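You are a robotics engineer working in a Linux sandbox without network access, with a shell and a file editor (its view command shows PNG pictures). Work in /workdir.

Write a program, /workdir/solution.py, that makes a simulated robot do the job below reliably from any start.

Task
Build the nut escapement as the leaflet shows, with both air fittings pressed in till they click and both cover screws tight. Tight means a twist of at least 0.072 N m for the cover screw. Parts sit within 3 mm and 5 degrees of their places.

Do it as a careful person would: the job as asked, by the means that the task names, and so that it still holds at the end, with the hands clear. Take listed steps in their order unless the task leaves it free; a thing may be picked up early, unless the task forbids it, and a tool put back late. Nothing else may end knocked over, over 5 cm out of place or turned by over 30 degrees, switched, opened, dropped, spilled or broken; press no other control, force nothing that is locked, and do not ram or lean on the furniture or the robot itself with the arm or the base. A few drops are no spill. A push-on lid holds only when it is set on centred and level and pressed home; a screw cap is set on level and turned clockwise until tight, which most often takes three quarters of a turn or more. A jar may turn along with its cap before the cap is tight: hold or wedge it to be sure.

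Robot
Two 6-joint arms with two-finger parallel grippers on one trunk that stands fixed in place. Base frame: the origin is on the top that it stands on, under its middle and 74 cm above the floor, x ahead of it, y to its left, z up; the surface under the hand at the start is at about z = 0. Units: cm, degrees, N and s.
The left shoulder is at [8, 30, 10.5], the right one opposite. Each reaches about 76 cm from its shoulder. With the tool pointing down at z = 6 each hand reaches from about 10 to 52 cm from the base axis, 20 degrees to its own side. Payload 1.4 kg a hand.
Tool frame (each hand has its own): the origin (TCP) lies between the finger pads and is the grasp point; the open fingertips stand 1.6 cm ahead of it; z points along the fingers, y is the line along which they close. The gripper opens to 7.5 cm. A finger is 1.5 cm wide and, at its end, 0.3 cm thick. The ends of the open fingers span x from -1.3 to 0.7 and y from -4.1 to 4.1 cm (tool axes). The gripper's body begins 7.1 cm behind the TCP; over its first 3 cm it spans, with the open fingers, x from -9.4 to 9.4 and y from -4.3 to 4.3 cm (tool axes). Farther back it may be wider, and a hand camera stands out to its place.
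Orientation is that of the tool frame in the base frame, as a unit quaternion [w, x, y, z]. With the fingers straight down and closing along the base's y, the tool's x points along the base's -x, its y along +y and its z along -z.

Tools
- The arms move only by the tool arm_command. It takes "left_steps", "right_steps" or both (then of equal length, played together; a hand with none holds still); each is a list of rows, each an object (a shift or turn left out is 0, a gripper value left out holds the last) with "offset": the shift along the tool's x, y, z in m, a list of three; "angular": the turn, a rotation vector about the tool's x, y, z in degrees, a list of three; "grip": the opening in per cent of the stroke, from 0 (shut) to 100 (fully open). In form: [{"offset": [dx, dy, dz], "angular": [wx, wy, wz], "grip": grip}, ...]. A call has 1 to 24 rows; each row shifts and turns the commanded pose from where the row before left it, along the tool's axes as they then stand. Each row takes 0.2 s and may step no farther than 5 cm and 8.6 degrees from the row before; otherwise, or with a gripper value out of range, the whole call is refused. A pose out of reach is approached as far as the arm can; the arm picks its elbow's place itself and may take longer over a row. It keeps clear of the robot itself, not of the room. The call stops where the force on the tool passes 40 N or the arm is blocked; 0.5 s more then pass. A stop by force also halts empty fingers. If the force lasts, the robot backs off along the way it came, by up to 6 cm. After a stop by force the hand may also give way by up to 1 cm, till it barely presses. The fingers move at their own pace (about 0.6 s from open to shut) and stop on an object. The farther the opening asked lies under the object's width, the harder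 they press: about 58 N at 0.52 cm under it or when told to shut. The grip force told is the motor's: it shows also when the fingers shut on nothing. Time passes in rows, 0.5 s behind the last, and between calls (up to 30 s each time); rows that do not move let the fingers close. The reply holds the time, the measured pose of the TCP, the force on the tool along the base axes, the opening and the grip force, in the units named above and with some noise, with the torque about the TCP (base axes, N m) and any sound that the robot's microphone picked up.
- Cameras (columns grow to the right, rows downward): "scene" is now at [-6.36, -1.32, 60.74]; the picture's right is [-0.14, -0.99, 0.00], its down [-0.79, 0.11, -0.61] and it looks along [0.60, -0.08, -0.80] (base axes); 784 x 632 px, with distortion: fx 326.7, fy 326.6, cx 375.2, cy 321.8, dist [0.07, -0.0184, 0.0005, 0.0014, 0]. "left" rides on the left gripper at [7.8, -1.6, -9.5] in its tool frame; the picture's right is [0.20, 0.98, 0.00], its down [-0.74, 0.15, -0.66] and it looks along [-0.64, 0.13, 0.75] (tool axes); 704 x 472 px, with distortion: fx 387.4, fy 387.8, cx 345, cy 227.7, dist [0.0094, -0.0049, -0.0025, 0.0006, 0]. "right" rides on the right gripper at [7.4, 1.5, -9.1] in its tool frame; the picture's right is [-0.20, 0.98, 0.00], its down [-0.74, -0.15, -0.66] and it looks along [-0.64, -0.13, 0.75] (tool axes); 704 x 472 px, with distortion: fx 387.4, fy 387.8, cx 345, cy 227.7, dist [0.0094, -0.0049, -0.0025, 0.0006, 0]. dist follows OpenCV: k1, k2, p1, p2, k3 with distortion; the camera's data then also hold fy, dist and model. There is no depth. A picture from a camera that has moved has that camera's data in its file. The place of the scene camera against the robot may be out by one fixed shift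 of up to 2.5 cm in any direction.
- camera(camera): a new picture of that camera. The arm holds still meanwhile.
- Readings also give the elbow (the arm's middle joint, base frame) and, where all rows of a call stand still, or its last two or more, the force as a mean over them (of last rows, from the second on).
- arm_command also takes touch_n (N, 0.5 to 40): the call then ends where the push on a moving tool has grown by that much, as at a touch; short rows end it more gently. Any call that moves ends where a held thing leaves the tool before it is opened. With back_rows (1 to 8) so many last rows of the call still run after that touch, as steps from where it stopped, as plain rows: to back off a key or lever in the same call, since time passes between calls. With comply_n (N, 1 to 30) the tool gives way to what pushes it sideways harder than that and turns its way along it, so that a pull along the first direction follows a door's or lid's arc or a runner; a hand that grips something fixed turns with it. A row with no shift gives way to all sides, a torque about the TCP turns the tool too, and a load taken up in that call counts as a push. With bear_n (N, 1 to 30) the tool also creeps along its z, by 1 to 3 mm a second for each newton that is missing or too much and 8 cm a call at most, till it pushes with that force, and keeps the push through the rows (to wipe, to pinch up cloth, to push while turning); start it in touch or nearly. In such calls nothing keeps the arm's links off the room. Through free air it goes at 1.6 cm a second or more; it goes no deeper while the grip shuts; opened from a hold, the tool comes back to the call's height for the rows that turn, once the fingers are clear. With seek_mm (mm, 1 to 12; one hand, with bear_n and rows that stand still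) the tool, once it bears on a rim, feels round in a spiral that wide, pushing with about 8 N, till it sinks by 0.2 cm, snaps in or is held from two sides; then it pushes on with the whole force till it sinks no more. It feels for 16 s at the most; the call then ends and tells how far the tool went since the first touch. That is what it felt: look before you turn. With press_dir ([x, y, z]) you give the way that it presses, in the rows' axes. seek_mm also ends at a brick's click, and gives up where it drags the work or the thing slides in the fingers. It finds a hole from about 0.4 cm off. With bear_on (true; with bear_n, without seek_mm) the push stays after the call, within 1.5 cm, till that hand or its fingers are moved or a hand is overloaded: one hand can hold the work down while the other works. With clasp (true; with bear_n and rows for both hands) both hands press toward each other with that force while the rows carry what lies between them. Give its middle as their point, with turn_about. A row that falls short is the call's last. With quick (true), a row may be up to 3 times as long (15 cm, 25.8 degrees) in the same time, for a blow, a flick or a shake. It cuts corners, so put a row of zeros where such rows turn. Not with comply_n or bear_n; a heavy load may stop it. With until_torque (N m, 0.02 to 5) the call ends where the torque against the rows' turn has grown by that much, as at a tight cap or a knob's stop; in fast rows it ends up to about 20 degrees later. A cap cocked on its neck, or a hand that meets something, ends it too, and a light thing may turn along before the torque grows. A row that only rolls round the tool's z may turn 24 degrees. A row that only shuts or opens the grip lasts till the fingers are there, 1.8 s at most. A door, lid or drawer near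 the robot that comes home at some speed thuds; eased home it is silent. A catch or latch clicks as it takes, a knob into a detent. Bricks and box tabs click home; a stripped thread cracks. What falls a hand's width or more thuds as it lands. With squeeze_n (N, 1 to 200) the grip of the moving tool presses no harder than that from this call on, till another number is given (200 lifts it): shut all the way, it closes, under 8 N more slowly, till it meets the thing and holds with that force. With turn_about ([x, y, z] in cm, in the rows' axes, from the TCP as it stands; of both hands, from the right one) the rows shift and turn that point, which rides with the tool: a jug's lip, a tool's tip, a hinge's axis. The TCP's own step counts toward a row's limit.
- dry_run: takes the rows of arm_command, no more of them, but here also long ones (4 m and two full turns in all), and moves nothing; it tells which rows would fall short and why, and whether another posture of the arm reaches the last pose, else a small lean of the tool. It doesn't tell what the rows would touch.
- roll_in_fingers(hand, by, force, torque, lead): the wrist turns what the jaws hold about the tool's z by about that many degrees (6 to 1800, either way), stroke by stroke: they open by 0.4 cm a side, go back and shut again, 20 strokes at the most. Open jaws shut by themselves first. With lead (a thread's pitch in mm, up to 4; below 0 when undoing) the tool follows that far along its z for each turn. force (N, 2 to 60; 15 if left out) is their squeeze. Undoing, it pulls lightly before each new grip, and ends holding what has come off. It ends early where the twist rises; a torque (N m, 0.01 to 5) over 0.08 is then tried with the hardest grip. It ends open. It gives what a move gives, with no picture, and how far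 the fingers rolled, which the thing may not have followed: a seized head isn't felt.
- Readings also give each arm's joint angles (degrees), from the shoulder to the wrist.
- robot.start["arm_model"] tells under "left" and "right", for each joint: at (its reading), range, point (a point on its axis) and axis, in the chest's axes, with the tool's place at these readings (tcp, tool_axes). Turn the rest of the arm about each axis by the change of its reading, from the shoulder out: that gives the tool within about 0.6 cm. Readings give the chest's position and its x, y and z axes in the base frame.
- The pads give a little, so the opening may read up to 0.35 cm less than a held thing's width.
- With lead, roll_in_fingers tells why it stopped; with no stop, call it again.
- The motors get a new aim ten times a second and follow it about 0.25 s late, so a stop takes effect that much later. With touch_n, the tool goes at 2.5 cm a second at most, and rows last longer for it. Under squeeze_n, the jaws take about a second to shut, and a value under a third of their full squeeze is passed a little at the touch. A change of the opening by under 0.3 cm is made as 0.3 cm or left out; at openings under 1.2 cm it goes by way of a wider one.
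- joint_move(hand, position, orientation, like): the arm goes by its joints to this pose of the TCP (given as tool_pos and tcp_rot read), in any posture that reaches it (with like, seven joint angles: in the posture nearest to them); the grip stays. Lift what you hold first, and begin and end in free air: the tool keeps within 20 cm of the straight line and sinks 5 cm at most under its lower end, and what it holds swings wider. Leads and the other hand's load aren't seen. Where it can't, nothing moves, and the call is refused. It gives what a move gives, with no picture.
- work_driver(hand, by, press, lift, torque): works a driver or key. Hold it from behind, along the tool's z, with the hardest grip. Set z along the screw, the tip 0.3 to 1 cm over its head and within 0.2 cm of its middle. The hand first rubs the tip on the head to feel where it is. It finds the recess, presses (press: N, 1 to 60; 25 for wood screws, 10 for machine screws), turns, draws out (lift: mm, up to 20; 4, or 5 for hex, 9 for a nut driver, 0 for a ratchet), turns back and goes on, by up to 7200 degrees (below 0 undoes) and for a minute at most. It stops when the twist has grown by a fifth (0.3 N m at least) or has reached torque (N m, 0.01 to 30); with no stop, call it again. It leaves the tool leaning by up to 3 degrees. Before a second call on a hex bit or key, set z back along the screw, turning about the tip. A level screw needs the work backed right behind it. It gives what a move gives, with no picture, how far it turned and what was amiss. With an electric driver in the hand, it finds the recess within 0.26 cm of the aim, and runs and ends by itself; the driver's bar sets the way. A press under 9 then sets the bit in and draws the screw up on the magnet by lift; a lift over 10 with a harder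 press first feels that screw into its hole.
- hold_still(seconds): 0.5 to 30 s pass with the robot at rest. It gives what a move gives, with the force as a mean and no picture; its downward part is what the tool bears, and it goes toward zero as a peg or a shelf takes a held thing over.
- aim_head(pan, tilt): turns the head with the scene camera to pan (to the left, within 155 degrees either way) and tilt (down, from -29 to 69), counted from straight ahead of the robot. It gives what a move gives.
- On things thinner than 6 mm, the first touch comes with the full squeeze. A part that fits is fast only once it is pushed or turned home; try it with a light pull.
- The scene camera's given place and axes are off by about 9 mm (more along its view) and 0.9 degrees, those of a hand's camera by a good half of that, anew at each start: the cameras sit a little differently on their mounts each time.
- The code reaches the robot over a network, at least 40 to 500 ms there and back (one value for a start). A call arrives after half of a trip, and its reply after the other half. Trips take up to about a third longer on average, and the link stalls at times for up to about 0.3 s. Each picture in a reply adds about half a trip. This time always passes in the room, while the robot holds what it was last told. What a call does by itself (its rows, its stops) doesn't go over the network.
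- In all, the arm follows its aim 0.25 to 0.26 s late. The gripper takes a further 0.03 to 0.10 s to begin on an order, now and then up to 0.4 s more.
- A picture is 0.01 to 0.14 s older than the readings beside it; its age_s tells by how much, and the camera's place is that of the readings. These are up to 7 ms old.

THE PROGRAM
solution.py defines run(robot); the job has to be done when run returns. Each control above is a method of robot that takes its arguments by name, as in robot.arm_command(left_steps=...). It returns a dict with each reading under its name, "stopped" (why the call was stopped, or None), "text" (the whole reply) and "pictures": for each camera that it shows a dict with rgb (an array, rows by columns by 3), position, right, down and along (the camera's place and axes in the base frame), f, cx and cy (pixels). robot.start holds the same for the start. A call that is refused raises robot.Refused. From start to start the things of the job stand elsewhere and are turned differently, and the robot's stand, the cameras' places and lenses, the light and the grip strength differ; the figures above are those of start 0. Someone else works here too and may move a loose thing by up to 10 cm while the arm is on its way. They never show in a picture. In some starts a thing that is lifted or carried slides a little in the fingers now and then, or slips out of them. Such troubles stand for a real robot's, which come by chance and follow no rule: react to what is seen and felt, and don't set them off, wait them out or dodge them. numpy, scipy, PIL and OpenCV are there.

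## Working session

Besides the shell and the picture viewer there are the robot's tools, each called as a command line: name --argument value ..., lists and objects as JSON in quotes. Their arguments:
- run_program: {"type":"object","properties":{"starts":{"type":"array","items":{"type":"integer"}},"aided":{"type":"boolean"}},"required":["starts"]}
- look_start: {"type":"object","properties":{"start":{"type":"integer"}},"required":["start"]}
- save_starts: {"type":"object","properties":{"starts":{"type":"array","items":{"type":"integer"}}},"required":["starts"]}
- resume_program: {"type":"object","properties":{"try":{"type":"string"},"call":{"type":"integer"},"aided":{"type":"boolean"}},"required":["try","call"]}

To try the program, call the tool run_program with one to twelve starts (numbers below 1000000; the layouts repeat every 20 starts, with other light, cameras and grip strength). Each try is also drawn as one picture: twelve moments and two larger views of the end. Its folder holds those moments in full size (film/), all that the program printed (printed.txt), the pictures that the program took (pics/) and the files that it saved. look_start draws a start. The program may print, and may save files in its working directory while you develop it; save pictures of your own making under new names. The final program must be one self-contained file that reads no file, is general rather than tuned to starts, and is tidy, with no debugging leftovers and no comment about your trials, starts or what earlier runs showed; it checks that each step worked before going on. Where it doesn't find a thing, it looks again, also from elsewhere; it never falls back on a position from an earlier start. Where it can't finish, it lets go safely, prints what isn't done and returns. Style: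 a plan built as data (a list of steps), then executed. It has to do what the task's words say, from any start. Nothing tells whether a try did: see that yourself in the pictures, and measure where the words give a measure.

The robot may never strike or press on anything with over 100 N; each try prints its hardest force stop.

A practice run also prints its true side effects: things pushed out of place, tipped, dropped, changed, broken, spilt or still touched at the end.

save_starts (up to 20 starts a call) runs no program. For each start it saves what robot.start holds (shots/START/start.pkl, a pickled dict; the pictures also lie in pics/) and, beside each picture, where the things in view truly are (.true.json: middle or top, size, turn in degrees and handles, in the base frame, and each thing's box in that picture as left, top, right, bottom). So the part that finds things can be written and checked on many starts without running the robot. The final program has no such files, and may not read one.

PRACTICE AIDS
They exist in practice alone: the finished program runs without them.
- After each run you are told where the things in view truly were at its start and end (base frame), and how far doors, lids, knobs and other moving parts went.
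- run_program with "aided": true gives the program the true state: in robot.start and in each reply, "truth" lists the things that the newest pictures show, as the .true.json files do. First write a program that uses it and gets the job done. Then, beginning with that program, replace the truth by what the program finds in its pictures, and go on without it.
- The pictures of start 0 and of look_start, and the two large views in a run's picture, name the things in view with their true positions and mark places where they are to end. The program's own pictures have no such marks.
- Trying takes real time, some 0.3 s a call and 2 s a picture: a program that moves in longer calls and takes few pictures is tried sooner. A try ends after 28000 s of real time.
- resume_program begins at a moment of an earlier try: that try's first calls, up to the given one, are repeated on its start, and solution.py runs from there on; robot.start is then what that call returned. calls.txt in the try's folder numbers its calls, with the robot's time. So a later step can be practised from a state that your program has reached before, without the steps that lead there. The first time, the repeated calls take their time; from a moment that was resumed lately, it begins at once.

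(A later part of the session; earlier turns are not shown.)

run_program --starts '[54,58,60,82,85,86,88,89,91,92,96,99]' --aided true

```text
start 54: the program ran to its end; ended at 2287 s after 1240 calls; force stops 0; side effects: none; picture: runs/033_start54/film.png
truly, at the start (base frame, cm): brass wear plate middle [18.0, 41.7, 1.6], turned -69.0 degrees; track rail middle [24.1, 44.0, 1.7], turned -69.0 degrees; track rail middle [28.4, 45.7, 1.7], turned -69.0 degrees; amber cover middle [45.7, 53.5, 1.8], turned -118.0 degrees; white shuttle middle [14.5, 7.7, 1.4], turned 39.0 degrees; red guide middle [52.4, -14.0, 0.9], turned -43.0 degrees; air cylinder middle [12.4, -5.9, 1.4], turned 54.0 degrees; orange sensor middle [28.9, 5.0, 2.6], turned -9.0 degrees; air fitting middle [20.6, 20.7, 0.6], turned 168.0 degrees; air fitting middle [32.8, 0.8, 0.6], turned -89.0 degrees; cover screw middle [45.7, 1.8, 2.4], turned -94.0 degrees; cover screw middle [45.4, -2.6, 2.4], turned -94.0 degrees; plate rest middle [22.2, 43.3, 0.6], turned -69.0 degrees; fitting stand middle [38.0, -1.5, 1.2], turned -90.0 degrees; cover rest middle [43.4, 48.0, 0.6], turned -99.0 degrees; screw holder middle [45.5, -0.4, 1.3], turned -94.0 degrees
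truly, at the end (base frame, cm): brass wear plate middle [29.5, 25.0, 2.2], turned 90.0 degrees; track rail middle [31.1, 25.0, 3.1], turned -90.0 degrees; track rail middle [27.9, 25.0, 3.1], turned 90.0 degrees; amber cover middle [29.6, 25.0, 4.5], turned -90.0 degrees; white shuttle middle [30.8, 17.7, 3.2], turned -89.0 degrees; red guide middle [30.3, 15.4, 2.7], turned -90.0 degrees; air cylinder middle [36.1, 17.7, 3.2], turned -90.0 degrees; orange sensor middle [29.5, 22.4, 6.2], turned 50.0 degrees; air fitting middle [36.2, 17.7, 5.2], turned 102.0 degrees; air fitting middle [38.8, 17.7, 5.2], turned 45.0 degrees; cover screw middle [31.2, 25.0, 2.8], turned -141.0 degrees; cover screw middle [27.9, 25.0, 2.8], turned 150.0 degrees; plate rest middle [22.2, 43.3, 0.6], turned -69.0 degrees; cover rest middle [43.4, 48.0, 0.6], turned -99.0 degrees; escapement base middle [32.8, 22.2, 2.2], turned -90.0 degrees; bench screwdriver middle [46.3, 21.6, 1.5], turned -78.0 degrees
Setback: the first screw slides off its place.
Setback: the first screw slides off its place.
Setback: the first screw slides off its place.
Setback: the first screw slides off its place.
Setback: the first screw doesn't sit in its place.
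Setback: the first screw doesn't sit in its place.
The escapement is built.
fitted 12 pics 162 cpu 239

start 58: the program ran to its end; ended at 1789 s after 877 calls; force stops 0; side effects: none; picture: runs/033_start58/film.png
truly, at the start (base frame, cm): brass wear plate middle [14.8, 45.1, 1.6], turned -83.0 degrees; track rail middle [21.3, 45.9, 1.7], turned -83.0 degrees; track rail middle [25.8, 46.5, 1.7], turned -83.0 degrees; amber cover middle [33.4, 48.6, 2.1], turned 73.0 degrees; white shuttle middle [30.4, 1.3, 1.4], turned 139.0 degrees; red guide middle [47.2, -11.4, 0.9], turned -86.0 degrees; air cylinder middle [18.3, 5.3, 1.4], turned 167.0 degrees; orange sensor middle [21.4, 18.1, 2.6], turned -104.0 degrees; air fitting middle [39.2, -14.1, 0.6], turned 164.0 degrees; air fitting middle [23.7, -10.7, 0.6], turned -68.0 degrees; cover screw middle [44.8, 2.9, 2.4], turned -72.0 degrees; cover screw middle [46.2, -1.3, 2.4], turned -72.0 degrees; bench screwdriver middle [46.3, 23.6, 1.5], turned -86.0 degrees; escapement base middle [32.8, 22.2, 2.2], turned -90.0 degrees; leaflet middle [64.0, 21.4, 13.3], turned -98.0 degrees; cover rest middle [34.6, 51.9, 0.6], turned -107.0 degrees
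truly, at the end (base frame, cm): brass wear plate middle [29.5, 25.0, 2.2], turned -90.0 degrees; track rail middle [27.9, 25.0, 3.1], turned 90.0 degrees; amber cover middle [29.6, 25.0, 4.5], turned -90.0 degrees; white shuttle middle [30.8, 17.7, 3.2], turned -89.0 degrees; red guide middle [30.3, 15.4, 2.7], turned -90.0 degrees; air cylinder middle [36.1, 17.8, 3.2], turned -90.0 degrees; orange sensor middle [29.6, 22.4, 6.2], turned 82.0 degrees; air fitting middle [38.8, 17.8, 5.2], turned 52.0 degrees; air fitting middle [36.2, 17.8, 5.2], turned -122.0 degrees; cover screw middle [31.2, 25.0, 2.8], turned -158.0 degrees; cover screw middle [27.9, 25.0, 2.8], turned 25.0 degrees; plate rest middle [19.3, 45.6, 0.6], turned -83.0 degrees; cover rest middle [34.6, 51.9, 0.6], turned -107.0 degrees; escapement base middle [32.7, 22.2, 2.2], turned -90.0 degrees; bench screwdriver middle [46.3, 23.6, 1.5], turned -86.0 degrees
Setback: the plate slipped out of the fingers.
The escapement is built.
fitted 12 pics 118 cpu 132

start 60: the program ran to its end; ended at 1848 s after 967 calls; force stops 0; side effects: none; picture: runs/033_start60/film.png
truly, at the start (base frame, cm): brass wear plate middle [17.9, 16.2, 1.6], turned -98.0 degrees; track rail middle [24.3, 15.3, 1.7], turned -98.0 degrees; track rail middle [28.9, 14.7, 1.7], turned -98.0 degrees; amber cover middle [42.0, 30.3, 0.9], turned -54.0 degrees; white shuttle middle [19.1, 2.0, 1.4], turned 161.0 degrees; red guide middle [23.4, -27.8, 0.9], turned 132.0 degrees; orange sensor middle [44.5, -17.3, 2.6], turned -162.0 degrees; air fitting middle [21.3, -20.1, 0.6], turned 36.0 degrees; air fitting middle [53.6, -32.5, 0.6], turned -136.0 degrees; cover screw middle [45.5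, -25.2, 2.4], turned -88.0 degrees; cover screw middle [45.6, -29.6, 2.4], turned -88.0 degrees; fitting stand middle [38.0, -31.5, 1.2], turned -90.0 degrees; screw holder middle [45.6, -27.4, 1.3], turned -88.0 degrees; cover rest middle [38.3, 21.3, 0.6], turned -100.0 degrees; plate rest middle [22.4, 15.6, 0.6], turned -98.0 degrees; escapement base middle [32.8, -7.8, 2.2], turned -90.0 degrees
truly, at the end (base frame, cm): brass wear plate middle [29.5, -5.0, 2.2], turned -90.0 degrees; track rail middle [27.8, -5.0, 3.1], turned -90.0 degrees; amber cover middle [29.5, -5.0, 4.5], turned -90.0 degrees; white shuttle middle [30.8, -12.3, 3.2], turned -89.0 degrees; red guide middle [30.3, -14.6, 2.7], turned 90.0 degrees; air cylinder middle [36.1, -12.3, 3.2], turned -91.0 degrees; orange sensor middle [29.5, -7.6, 6.2], turned -150.0 degrees; air fitting middle [36.2, -12.3, 5.2], turned 82.0 degrees; air fitting middle [38.8, -12.3, 5.2], turned -111.0 degrees; fitting stand middle [38.0, -31.5, 1.2], turned -90.0 degrees; screw holder middle [45.6, -27.5, 1.3], turned -89.0 degrees; plate rest middle [22.4, 15.6, 0.6], turned -98.0 degrees; cover rest middle [38.3, 21.3, 0.6], turned -100.0 degrees; escapement base middle [32.7, -7.8, 2.2], turned -90.0 degrees
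The escapement is built.
fitted 12 pics 107 cpu 94

start 82: the program ran to its end; ended at 1612 s after 897 calls; force stops 0; side effects: none; picture: runs/033_start82/film.png
truly, at the start (base frame, cm): brass wear plate middle [25.2, 20.4, 1.6], turned -89.0 degrees; track rail middle [31.7, 20.6, 1.7], turned -89.0 degrees; track rail middle [36.3, 20.6, 1.7], turned -89.0 degrees; amber cover middle [44.0, 14.9, 1.8], turned -92.0 degrees; white shuttle middle [33.2, -40.2, 1.4], turned -141.0 degrees; red guide middle [12.4, -21.4, 0.9], turned -47.0 degrees; air cylinder middle [15.7, 1.8, 1.4], turned 81.0 degrees; orange sensor middle [26.7, -21.3, 2.6], turned 105.0 degrees; air fitting middle [17.4, -28.6, 0.6], turned -117.0 degrees; air fitting middle [19.0, -18.8, 0.6], turned -5.0 degrees; cover screw middle [47.4, -23.0, 2.4], turned -101.0 degrees; cover screw middle [46.6, -27.3, 2.4], turned -101.0 degrees; fitting stand middle [38.0, -26.5, 1.2], turned -90.0 degrees; screw holder middle [47.0, -25.2, 1.3], turned -101.0 degrees; cover rest middle [46.4, 20.1, 0.6], turned -97.0 degrees; plate rest middle [29.7, 20.5, 0.6], turned -89.0 degrees
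truly, at the end (base frame, cm): brass wear plate middle [29.5, 0.0, 2.2], turned -90.0 degrees; track rail middle [31.1, 0.0, 3.1], turned -90.0 degrees; track rail middle [27.9, 0.0, 3.1], turned -90.0 degrees; amber cover middle [29.5, 0.0, 4.5], turned -90.0 degrees; white shuttle middle [30.8, -7.3, 3.2], turned -90.0 degrees; red guide middle [30.3, -9.6, 2.7], turned 90.0 degrees; air cylinder middle [36.1, -7.3, 3.2], turned -90.0 degrees; orange sensor middle [29.5, -2.6, 6.2], turned 52.0 degrees; air fitting middle [36.2, -7.3, 5.2], turned 57.0 degrees; air fitting middle [38.8, -7.3, 5.2], turned -78.0 degrees; cover screw middle [31.2, 0.0, 2.8], turned -95.0 degrees; cover screw middle [27.9, 0.0, 2.8], turned -104.0 degrees; plate rest middle [29.7, 20.5, 0.6], turned -89.0 degrees; fitting stand middle [38.0, -26.5, 1.2], turned -90.0 degrees; screw holder middle [46.9, -25.2, 1.3], turned -101.0 degrees; cover rest middle [46.4, 20.1, 0.6], turned -97.0 degrees
The escapement is built.
fitted 12 pics 105 cpu 91

start 85: the program ran to its end; ended at 1593 s after 941 calls; force stops 0; side effects: none; picture: runs/033_start85/film.png
truly, at the start (base frame, cm): brass wear plate middle [19.1, 8.3, 1.6], turned -72.0 degrees; track rail middle [25.2, 10.3, 1.7], turned -72.0 degrees; track rail middle [29.6, 11.7, 1.7], turned -72.0 degrees; amber cover middle [50.1, 24.4, 0.9], turned 18.0 degrees; white shuttle middle [27.5, -27.8, 1.4], turned -136.0 degrees; red guide middle [30.5, -42.6, 0.9], turned -137.0 degrees; air cylinder middle [13.1, -14.9, 1.4], turned -142.0 degrees; orange sensor middle [19.3, -19.5, 2.6], turned -12.0 degrees; air fitting middle [44.3, -35.7, 0.6], turned 81.0 degrees; air fitting middle [19.5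, -34.8, 0.6], turned -42.0 degrees; cover screw middle [45.8, -26.0, 2.4], turned -85.0 degrees; cover screw middle [46.2, -30.3, 2.4], turned -85.0 degrees; fitting stand middle [38.0, -31.5, 1.2], turned -90.0 degrees; screw holder middle [46.0, -28.1, 1.3], turned -85.0 degrees; cover rest middle [46.5, 15.5, 0.6], turned -90.0 degrees; bench screwdriver middle [45.5, -10.6, 1.5], turned -90.0 degrees
truly, at the end (base frame, cm): brass wear plate middle [29.5, -5.0, 2.2], turned -90.0 degrees; track rail middle [27.9, -5.0, 3.1], turned -90.0 degrees; amber cover middle [29.5, -5.0, 4.5], turned -90.0 degrees; white shuttle middle [30.8, -12.3, 3.2], turned -90.0 degrees; red guide middle [30.3, -14.6, 2.7], turned -90.0 degrees; air cylinder middle [36.1, -12.3, 3.2], turned -90.0 degrees; orange sensor middle [29.4, -7.7, 6.2], turned 149.0 degrees; air fitting middle [36.2, -12.3, 5.2], turned -75.0 degrees; air fitting middle [38.8, -12.3, 5.2], turned -72.0 degrees; cover screw middle [31.2, -5.0, 2.8], turned -145.0 degrees; cover screw middle [27.9, -5.0, 2.8], turned -142.0 degrees; fitting stand middle [38.0, -31.5, 1.2], turned -90.0 degrees; screw holder middle [46.5, -28.1, 1.3], turned -88.0 degrees; plate rest middle [23.3, 9.7, 0.6], turned -72.0 degrees; cover rest middle [46.5, 15.5, 0.6], turned -90.0 degrees; escapement base middle [32.8, -7.7, 2.2], turned -90.0 degrees
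Setback: the plate slipped out of the fingers.
Setback: the plate can't be seated as it is held.
The escapement is built.
fitted 12 pics 115 cpu 112

start 86: the program ran to its end; ended at 1075 s after 547 calls; force stops 0; side effects: none; picture: runs/033_start86/film.png
truly, at the start (base frame, cm): brass wear plate middle [20.9, 15.0, 1.6], turned -83.0 degrees; track rail middle [27.4, 15.7, 1.7], turned -83.0 degrees; track rail middle [31.9, 16.3, 1.7], turned -83.0 degrees; amber cover middle [43.4, 23.3, 2.1], turned 98.0 degrees; white shuttle middle [34.4, -42.2, 1.4], turned 178.0 degrees; red guide middle [18.8, -21.7, 0.9], turned -142.0 degrees; air cylinder middle [23.2, -35.1, 1.4], turned -140.0 degrees; orange sensor middle [56.2, -26.0, 2.6], turned 129.0 degrees; air fitting middle [20.8, -28.4, 0.6], turned -178.0 degrees; air fitting middle [27.6, -16.0, 0.6], turned 11.0 degrees; cover screw middle [44.1, -21.0, 2.4], turned -89.0 degrees; cover screw middle [44.2, -25.4, 2.4], turned -89.0 degrees; fitting stand middle [38.0, -26.5, 1.2], turned -90.0 degrees; cover rest middle [43.1, 25.6, 0.6], turned -117.0 degrees; screw holder middle [44.1, -23.2, 1.3], turned -89.0 degrees; plate rest middle [25.4, 15.5, 0.6], turned -83.0 degrees
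truly, at the end (base frame, cm): brass wear plate middle [29.5, 0.0, 2.2], turned -90.0 degrees; track rail middle [31.2, 0.0, 3.1], turned -90.0 degrees; track rail middle [27.9, 0.0, 3.1], turned -90.0 degrees; amber cover middle [43.4, 23.3, 2.1], turned 98.0 degrees; white shuttle middle [30.8, -7.3, 3.2], turned -90.0 degrees; red guide middle [30.3, -9.6, 2.7], turned -90.0 degrees; air cylinder middle [36.1, -7.3, 3.2], turned -90.0 degrees; orange sensor middle [56.2, -26.0, 2.6], turned 129.0 degrees; air fitting middle [20.8, -28.4, 0.6], turned -178.0 degrees; air fitting middle [36.6, -7.2, 6.0], turned 136.0 degrees; cover screw middle [44.1, -21.0, 2.4], turned -89.0 degrees; cover screw middle [44.2, -25.4, 2.4], turned -89.0 degrees; fitting stand middle [38.0, -26.5, 1.2], turned -90.0 degrees; cover rest middle [43.1, 25.6, 0.6], turned -117.0 degrees; plate rest middle [25.4, 15.5, 0.6], turned -83.0 degrees; screw holder middle [44.1, -23.2, 1.3], turned -89.0 degrees
Setback: the first fitting doesn't sit in its place.
Setback: the first fitting doesn't sit in its place.
Setback: the first fitting is nowhere to be found where it can be grasped.
Setback: the first fitting is nowhere to be found where it can be grasped.
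Not done: first fitting, second fitting, cover, first screw, second screw, sensor.
fitted 6 pics 119 cpu 279

start 88: the program ran to its end; ended at 1687 s after 966 calls; force stops 0; side effects: none; picture: runs/033_start88/film.png
truly, at the start (base frame, cm): brass wear plate middle [20.7, 23.1, 1.6], turned -104.0 degrees; track rail middle [27.0, 21.5, 1.7], turned -104.0 degrees; track rail middle [31.5, 20.4, 1.7], turned -104.0 degrees; amber cover middle [53.8, 37.3, 0.9], turned 88.0 degrees; white shuttle middle [28.3, -38.9, 1.4], turned -85.0 degrees; red guide middle [14.0, 0.9, 0.9], turned 147.0 degrees; air cylinder middle [13.0, -13.3, 1.4], turned 137.0 degrees; orange sensor middle [54.9, -25.3, 2.6], turned -100.0 degrees; air fitting middle [20.0, -6.8, 0.6], turned 45.0 degrees; air fitting middle [31.1, -26.4, 0.6], turned -165.0 degrees; cover screw middle [45.7, -12.9, 2.4], turned -84.0 degrees; cover screw middle [46.1, -17.3, 2.4], turned -84.0 degrees; fitting stand middle [38.0, -21.5, 1.2], turned -90.0 degrees; cover rest middle [48.1, 29.2, 0.6], turned -126.0 degrees; screw holder middle [45.9, -15.1, 1.3], turned -84.0 degrees; plate rest middle [25.1, 22.0, 0.6], turned -104.0 degrees
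truly, at the end (base frame, cm): brass wear plate middle [29.5, 5.0, 2.2], turned -90.0 degrees; track rail middle [27.8, 5.0, 3.1], turned -90.0 degrees; track rail middle [31.2, 5.0, 3.1], turned -90.0 degrees; amber cover middle [29.5, 5.0, 4.5], turned -90.0 degrees; white shuttle middle [30.8, -2.3, 3.2], turned -89.0 degrees; red guide middle [30.3, -4.6, 2.7], turned 90.0 degrees; air cylinder middle [36.1, -2.2, 3.2], turned -90.0 degrees; orange sensor middle [29.4, 2.4, 6.2], turned -57.0 degrees; air fitting middle [36.2, -2.2, 5.2], turned -73.0 degrees; air fitting middle [38.8, -2.3, 5.2], turned 78.0 degrees; cover screw middle [31.1, 5.0, 2.8], turned -132.0 degrees; cover screw middle [27.8, 5.0, 2.8], turned -69.0 degrees; plate rest middle [25.1, 22.0, 0.6], turned -104.0 degrees; fitting stand middle [38.0, -21.5, 1.2], turned -90.0 degrees; cover rest middle [48.1, 29.2, 0.6], turned -126.0 degrees; screw holder middle [45.9, -15.1, 1.3], turned -84.0 degrees
Setback: the shuttle doesn't sit in its place.
The escapement is built.
fitted 12 pics 122 cpu 96

start 89: the program ran to its end; ended at 1521 s after 769 calls; force stops 0; side effects: none; picture: runs/033_start89/film.png
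truly, at the start (base frame, cm): brass wear plate middle [26.4, 31.1, 1.6], turned -125.0 degrees; track rail middle [31.7, 27.3, 1.7], turned -125.0 degrees; track rail middle [35.5, 24.7, 1.7], turned -125.0 degrees; amber cover middle [44.2, 41.3, 0.9], turned -106.0 degrees; white shuttle middle [17.8, -2.0, 1.4], turned 135.0 degrees; red guide middle [18.6, 15.9, 0.9], turned -60.0 degrees; air cylinder middle [26.6, -10.3, 1.4], turned -20.0 degrees; orange sensor middle [52.5, -15.8, 2.6], turned -114.0 degrees; air fitting middle [31.6, -14.1, 0.6], turned 99.0 degrees; air fitting middle [28.8, -25.5, 0.6], turned 23.0 degrees; cover screw middle [44.6, -13.1, 2.4], turned -80.0 degrees; cover screw middle [45.4, -17.4, 2.4], turned -80.0 degrees; cover rest middle [44.8, 31.2, 0.6], turned -101.0 degrees; plate rest middle [30.1, 28.5, 0.6], turned -125.0 degrees; fitting stand middle [38.0, -16.5, 1.2], turned -90.0 degrees; screw holder middle [45.0, -15.3, 1.3], turned -80.0 degrees
truly, at the end (base frame, cm): brass wear plate middle [29.5, 10.0, 2.2], turned 90.0 degrees; track rail middle [27.8, 10.0, 3.1], turned 90.0 degrees; track rail middle [31.1, 10.0, 3.1], turned 90.0 degrees; amber cover middle [29.5, 10.0, 4.5], turned -90.0 degrees; white shuttle middle [30.8, 2.7, 3.2], turned -89.0 degrees; red guide middle [30.3, 0.4, 2.7], turned -90.0 degrees; air cylinder middle [36.1, 2.8, 3.2], turned -90.0 degrees; orange sensor middle [52.5, -15.8, 2.6], turned -114.0 degrees; air fitting middle [38.8, 2.8, 5.2], turned -66.0 degrees; air fitting middle [36.2, 2.8, 5.2], turned 92.0 degrees; cover screw middle [44.6, -13.1, 2.4], turned -79.0 degrees; cover screw middle [28.0, 10.1, 4.5], turned -37.0 degrees; plate rest middle [30.1, 28.5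, 0.6], turned -125.0 degrees; cover rest middle [44.8, 31.2, 0.6], turned -100.0 degrees; fitting stand middle [38.0, -16.5, 1.2], turned -90.0 degrees; screw holder middle [45.0, -15.3, 1.3], turned -79.0 degrees
Setback: the cylinder doesn't go in.
Setback: the first screw doesn't sit in its place.
Setback: the fingers missed the first screw.
Setback: the fingers missed the first screw.
Setback: the fingers missed the first screw.
Setback: the fingers missed the first screw.
Setback: the fingers missed the first screw.
Setback: the fingers missed the first screw.
Not done: first screw, second screw, sensor.
fitted 9 pics 137 cpu 312

start 91: the program ran to its end; ended at 2132 s after 1154 calls; force stops 0; side effects: none; picture: runs/033_start91/film.png
truly, at the start (base frame, cm): brass wear plate middle [19.9, 39.9, 1.6], turned -125.0 degrees; track rail middle [25.2, 36.2, 1.7], turned -125.0 degrees; track rail middle [29.0, 33.5, 1.7], turned -125.0 degrees; amber cover middle [45.5, 42.2, 1.8], turned 179.0 degrees; white shuttle middle [12.8, 12.3, 1.4], turned 27.0 degrees; red guide middle [11.1, 3.8, 0.9], turned 176.0 degrees; air cylinder middle [42.7, -25.2, 1.4], turned -106.0 degrees; orange sensor middle [44.1, 1.9, 2.6], turned -76.0 degrees; air fitting middle [13.3, -9.2, 0.6], turned 66.0 degrees; air fitting middle [14.4, -21.8, 0.6], turned 114.0 degrees; cover screw middle [41.6, -9.0, 2.4], turned -110.0 degrees; cover screw middle [40.1, -13.1, 2.4], turned -110.0 degrees; bench screwdriver middle [43.5, 19.1, 1.5], turned -75.0 degrees; cover rest middle [43.4, 37.8, 0.6], turned -86.0 degrees; plate rest middle [23.6, 37.3, 0.6], turned -125.0 degrees; screw holder middle [40.9, -11.1, 1.3], turned -110.0 degrees
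truly, at the end (base frame, cm): brass wear plate middle [24.5, 15.0, 2.2], turned 90.0 degrees; track rail middle [22.9, 15.0, 3.1], turned 90.0 degrees; amber cover middle [24.5, 15.0, 4.5], turned -90.0 degrees; white shuttle middle [25.8, 7.7, 3.2], turned -90.0 degrees; red guide middle [25.3, 5.4, 2.7], turned 90.0 degrees; air cylinder middle [31.1, 7.8, 3.2], turned -90.0 degrees; orange sensor middle [24.5, 12.5, 6.2], turned 135.0 degrees; air fitting middle [33.8, 7.8, 5.2], turned 99.0 degrees; air fitting middle [31.2, 7.8, 5.2], turned -92.0 degrees; cover screw middle [26.1, 15.0, 2.8], turned -177.0 degrees; cover screw middle [22.8, 15.0, 2.8], turned -23.0 degrees; plate rest middle [23.6, 37.3, 0.6], turned -125.0 degrees; cover rest middle [43.4, 37.8, 0.6], turned -86.0 degrees; bench screwdriver middle [43.5, 19.1, 1.5], turned -75.0 degrees; escapement base middle [27.7, 12.3, 2.2], turned -90.0 degrees; fitting stand middle [33.0, -11.5, 1.2], turned -90.0 degrees
Setback: the plate slipped out of the fingers.
Setback: the plate doesn't sit in its place.
Setback: the first fitting doesn't sit in its place.
The escapement is built.
fitted 12 pics 137 cpu 119

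start 92: the program ran to its end; ended at 1704 s after 969 calls; force stops 0; side effects: none; picture: runs/033_start92/film.png
truly, at the start (base frame, cm): brass wear plate middle [14.0, 14.0, 1.6], turned -115.0 degrees; track rail middle [19.9, 11.3, 1.7], turned -115.0 degrees; track rail middle [24.1, 9.3, 1.7], turned -115.0 degrees; amber cover middle [39.3, 18.6, 1.7], turned 65.0 degrees; white shuttle middle [30.2, -47.9, 1.4], turned 175.0 degrees; red guide middle [16.6, -5.8, 0.9], turned -141.0 degrees; air cylinder middle [25.2, -30.4, 1.4], turned -113.0 degrees; orange sensor middle [48.5, -18.9, 2.6], turned -160.0 degrees; air fitting middle [53.5, -10.4, 0.6], turned 31.0 degrees; air fitting middle [35.0, -40.2, 0.6], turned 93.0 degrees; cover screw middle [49.0, -27.6, 2.4], turned -94.0 degrees; cover screw middle [48.6, -32.0, 2.4], turned -94.0 degrees; fitting stand middle [38.0, -31.5, 1.2], turned -90.0 degrees; screw holder middle [48.8, -29.8, 1.3], turned -94.0 degrees; cover rest middle [33.8, 13.4, 0.6], turned -100.0 degrees; escapement base middle [32.8, -7.8, 2.2], turned -90.0 degrees
truly, at the end (base frame, cm): brass wear plate middle [29.5, -5.0, 2.2], turned -90.0 degrees; track rail middle [27.9, -5.0, 3.1], turned -90.0 degrees; amber cover middle [29.6, -5.0, 4.5], turned -90.0 degrees; white shuttle middle [30.8, -12.3, 3.2], turned -90.0 degrees; red guide middle [30.3, -14.6, 2.7], turned 90.0 degrees; air cylinder middle [36.1, -12.3, 3.2], turned -90.0 degrees; orange sensor middle [29.5, -7.7, 6.2], turned -120.0 degrees; air fitting middle [36.2, -12.3, 5.2], turned -75.0 degrees; air fitting middle [38.8, -12.3, 5.2], turned -89.0 degrees; fitting stand middle [38.0, -31.5, 1.2], turned -90.0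 degrees; screw holder middle [48.8, -29.8, 1.3], turned -94.0 degrees; plate rest middle [18.1, 12.1, 0.6], turned -115.0 degrees; cover rest middle [33.8, 13.4, 0.6], turned -100.0 degrees; escapement base middle [32.8, -7.8, 2.2], turned -90.0 degrees
Setback: the shuttle doesn't sit in its place.
The escapement is built.
fitted 12 pics 120 cpu 109

start 96: the program did not end by itself; ended at 52 s after 26 calls; force stops 0; side effects: none; picture: runs/033_start96/film.png
truly, at the start (base frame, cm): brass wear plate middle [14.6, 23.5, 1.6], turned -89.0 degrees; track rail middle [21.0, 23.6, 1.7], turned -89.0 degrees; track rail middle [25.6, 23.7, 1.7], turned -89.0 degrees; amber cover middle [37.4, 33.0, 1.5], turned -57.0 degrees; white shuttle middle [35.4, -42.9, 1.4], turned -98.0 degrees; red guide middle [21.3, -19.8, 0.9], turned -135.0 degrees; air cylinder middle [22.7, -37.5, 1.4], turned 98.0 degrees; orange sensor middle [27.3, -18.3, 2.6], turned 169.0 degrees; air fitting middle [13.0, 2.3, 0.6], turned 162.0 degrees; air fitting middle [38.1, -13.8, 0.6], turned 36.0 degrees; cover screw middle [40.4, -23.5, 2.4], turned -84.0 degrees; cover screw middle [40.8, -27.9, 2.4], turned -84.0 degrees; screw holder middle [40.6, -25.7, 1.3], turned -84.0 degrees; fitting stand middle [33.0, -26.5, 1.2], turned -90.0 degrees; cover rest middle [36.8, 23.4, 0.6], turned -62.0 degrees; plate rest middle [19.0, 23.6, 0.6], turned -89.0 degrees
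truly, at the end (base frame, cm): brass wear plate middle [14.6, 23.5, 1.6], turned -89.0 degrees; track rail middle [21.0, 23.6, 1.7], turned -89.0 degrees; track rail middle [25.6, 23.7, 1.7], turned -89.0 degrees; amber cover middle [37.4, 33.0, 1.5], turned -57.0 degrees; white shuttle middle [35.4, -42.9, 1.4], turned -98.0 degrees; red guide middle [21.3, -19.8, 0.9], turned -135.0 degrees; air cylinder middle [22.7, -37.5, 1.4], turned 98.0 degrees; orange sensor middle [27.3, -18.3, 2.6], turned 169.0 degrees; air fitting middle [13.0, 2.3, 0.6], turned 162.0 degrees; air fitting middle [38.1, -13.8, 0.6], turned 36.0 degrees; cover screw middle [40.4, -23.5, 2.4], turned -84.0 degrees; cover screw middle [40.8, -27.9, 2.4], turned -84.0 degrees; escapement base middle [27.8, -2.8, 2.2], turned -90.0 degrees; bench screwdriver middle [43.6, -4.8, 1.5], turned -92.0 degrees; plate rest middle [19.0, 23.6, 0.6], turned -89.0 degrees; cover rest middle [36.8, 23.4, 0.6], turned -62.0 degrees

start 99: the program ran to its end; ended at 892 s after 493 calls; force stops 0; side effects: none; picture: runs/033_start99/film.png
truly, at the start (base frame, cm): brass wear plate middle [15.3, 22.1, 1.6], turned -82.0 degrees; track rail middle [21.7, 23.1, 1.7], turned -82.0 degrees; track rail middle [26.2, 23.7, 1.7], turned -82.0 degrees; amber cover middle [38.1, 26.8, 0.9], turned -103.0 degrees; white shuttle middle [17.1, -21.0, 1.4], turned -39.0 degrees; red guide middle [25.5, -20.2, 0.9], turned -115.0 degrees; air cylinder middle [37.6, -38.6, 1.4], turned 70.0 degrees; orange sensor middle [40.5, -31.9, 2.6], turned 18.0 degrees; air fitting middle [15.3, -29.8, 0.6], turned 162.0 degrees; air fitting middle [15.6, -6.4, 0.6], turned 106.0 degrees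; cover screw middle [41.9, -19.5, 2.4], turned -94.0 degrees; cover screw middle [41.6, -23.9, 2.4], turned -94.0 degrees; fitting stand middle [33.0, -26.5, 1.2], turned -90.0 degrees; screw holder middle [41.8, -21.7, 1.3], turned -94.0 degrees; cover rest middle [43.2, 18.8, 0.6], turned -56.0 degrees; plate rest middle [19.7, 22.8, 0.6], turned -82.0 degrees
truly, at the end (base frame, cm): brass wear plate middle [24.5, 0.0, 2.2], turned -90.0 degrees; track rail middle [26.2, 0.0, 3.1], turned -90.0 degrees; track rail middle [22.9, 0.0, 3.1], turned -90.0 degrees; amber cover middle [38.1, 26.8, 0.9], turned -103.0 degrees; white shuttle middle [25.8, -7.3, 3.2], turned -90.0 degrees; red guide middle [25.3, -9.6, 2.7], turned -90.0 degrees; air cylinder middle [31.1, -7.2, 3.2], turned -90.0 degrees; orange sensor middle [40.5, -31.9, 2.6], turned 18.0 degrees; air fitting middle [15.3, -29.8, 0.6], turned 162.0 degrees; air fitting middle [31.2, -7.2, 5.2], turned -46.0 degrees; cover screw middle [41.9, -19.5, 2.4], turned -94.0 degrees; cover screw middle [41.6, -23.9, 2.4], turned -94.0 degrees; fitting stand middle [33.0, -26.5, 1.2], turned -90.0 degrees; plate rest middle [19.7, 22.8, 0.6], turned -82.0 degrees; screw holder middle [41.8, -21.7, 1.3], turned -94.0 degrees; cover rest middle [43.2, 18.8, 0.6], turned -56.0 degrees
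Setback: the second fitting is nowhere to be found where it can be grasped.
Setback: the second fitting is nowhere to be found where it can be grasped.
Setback: the second fitting is nowhere to be found where it can be grasped.
Not done: second fitting, cover, first screw, second screw, sensor.
fitted 7 pics 130 cpu 115
```

```bash
cd /workdir; cat runs/033_start96/printed.txt | tail -20; tail -5 runs/033_start96/log.txt | cut -c1-300; tail -3 runs/033_start96/calls.txt | cut -c1-300; ls runs/033_start96
```

```text
  51.8 #11   base [ 0.01 -0.24 -0.09 -0.18  0.1   0.25] sup 0.92 in 0.97 out 0.97 vis 0.81 n 518 sd [0.008, 0.009, 0.016]
  51.8 #11   seen leaflet [58.82 -5.04 13.44] yaw -83 tilt 0 sup 0.96 in 0.93 out 0.60 vis 1.00  
  51.8 #11   seen guide [ 20.8  -19.63   0.87] yaw 45 tilt 0 sup 0.95 in 0.92 out 1.00 vis 1.00  
  51.8 #11   seen driver [42.8  -4.84  1.57] yaw -94 tilt 0 sup 0.89 in 0.80 out 0.96 vis 0.96  
  51.8 #11   seen plate [14.29 23.83  1.55] yaw 91 tilt 0 sup 0.93 in 0.91 out 0.99 vis 0.86  
24 48.7 s camera
25 51.8 s arm_command
26 51.9 s camera
calls.txt
film
film.png
log.txt
o001.jpg
o002.jpg
o003.jpg
o004.jpg
o005.jpg
o006.jpg
o007.jpg
o008.jpg
o009.jpg
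o010.jpg
pics
printed.txt
s001.pkl
s002.pkl
s003.pkl
s004.pkl
s005.pkl
s006.pkl
s007.pkl
s008.pkl
s009.pkl
s010.pkl
s011.pkl
solution.py
```

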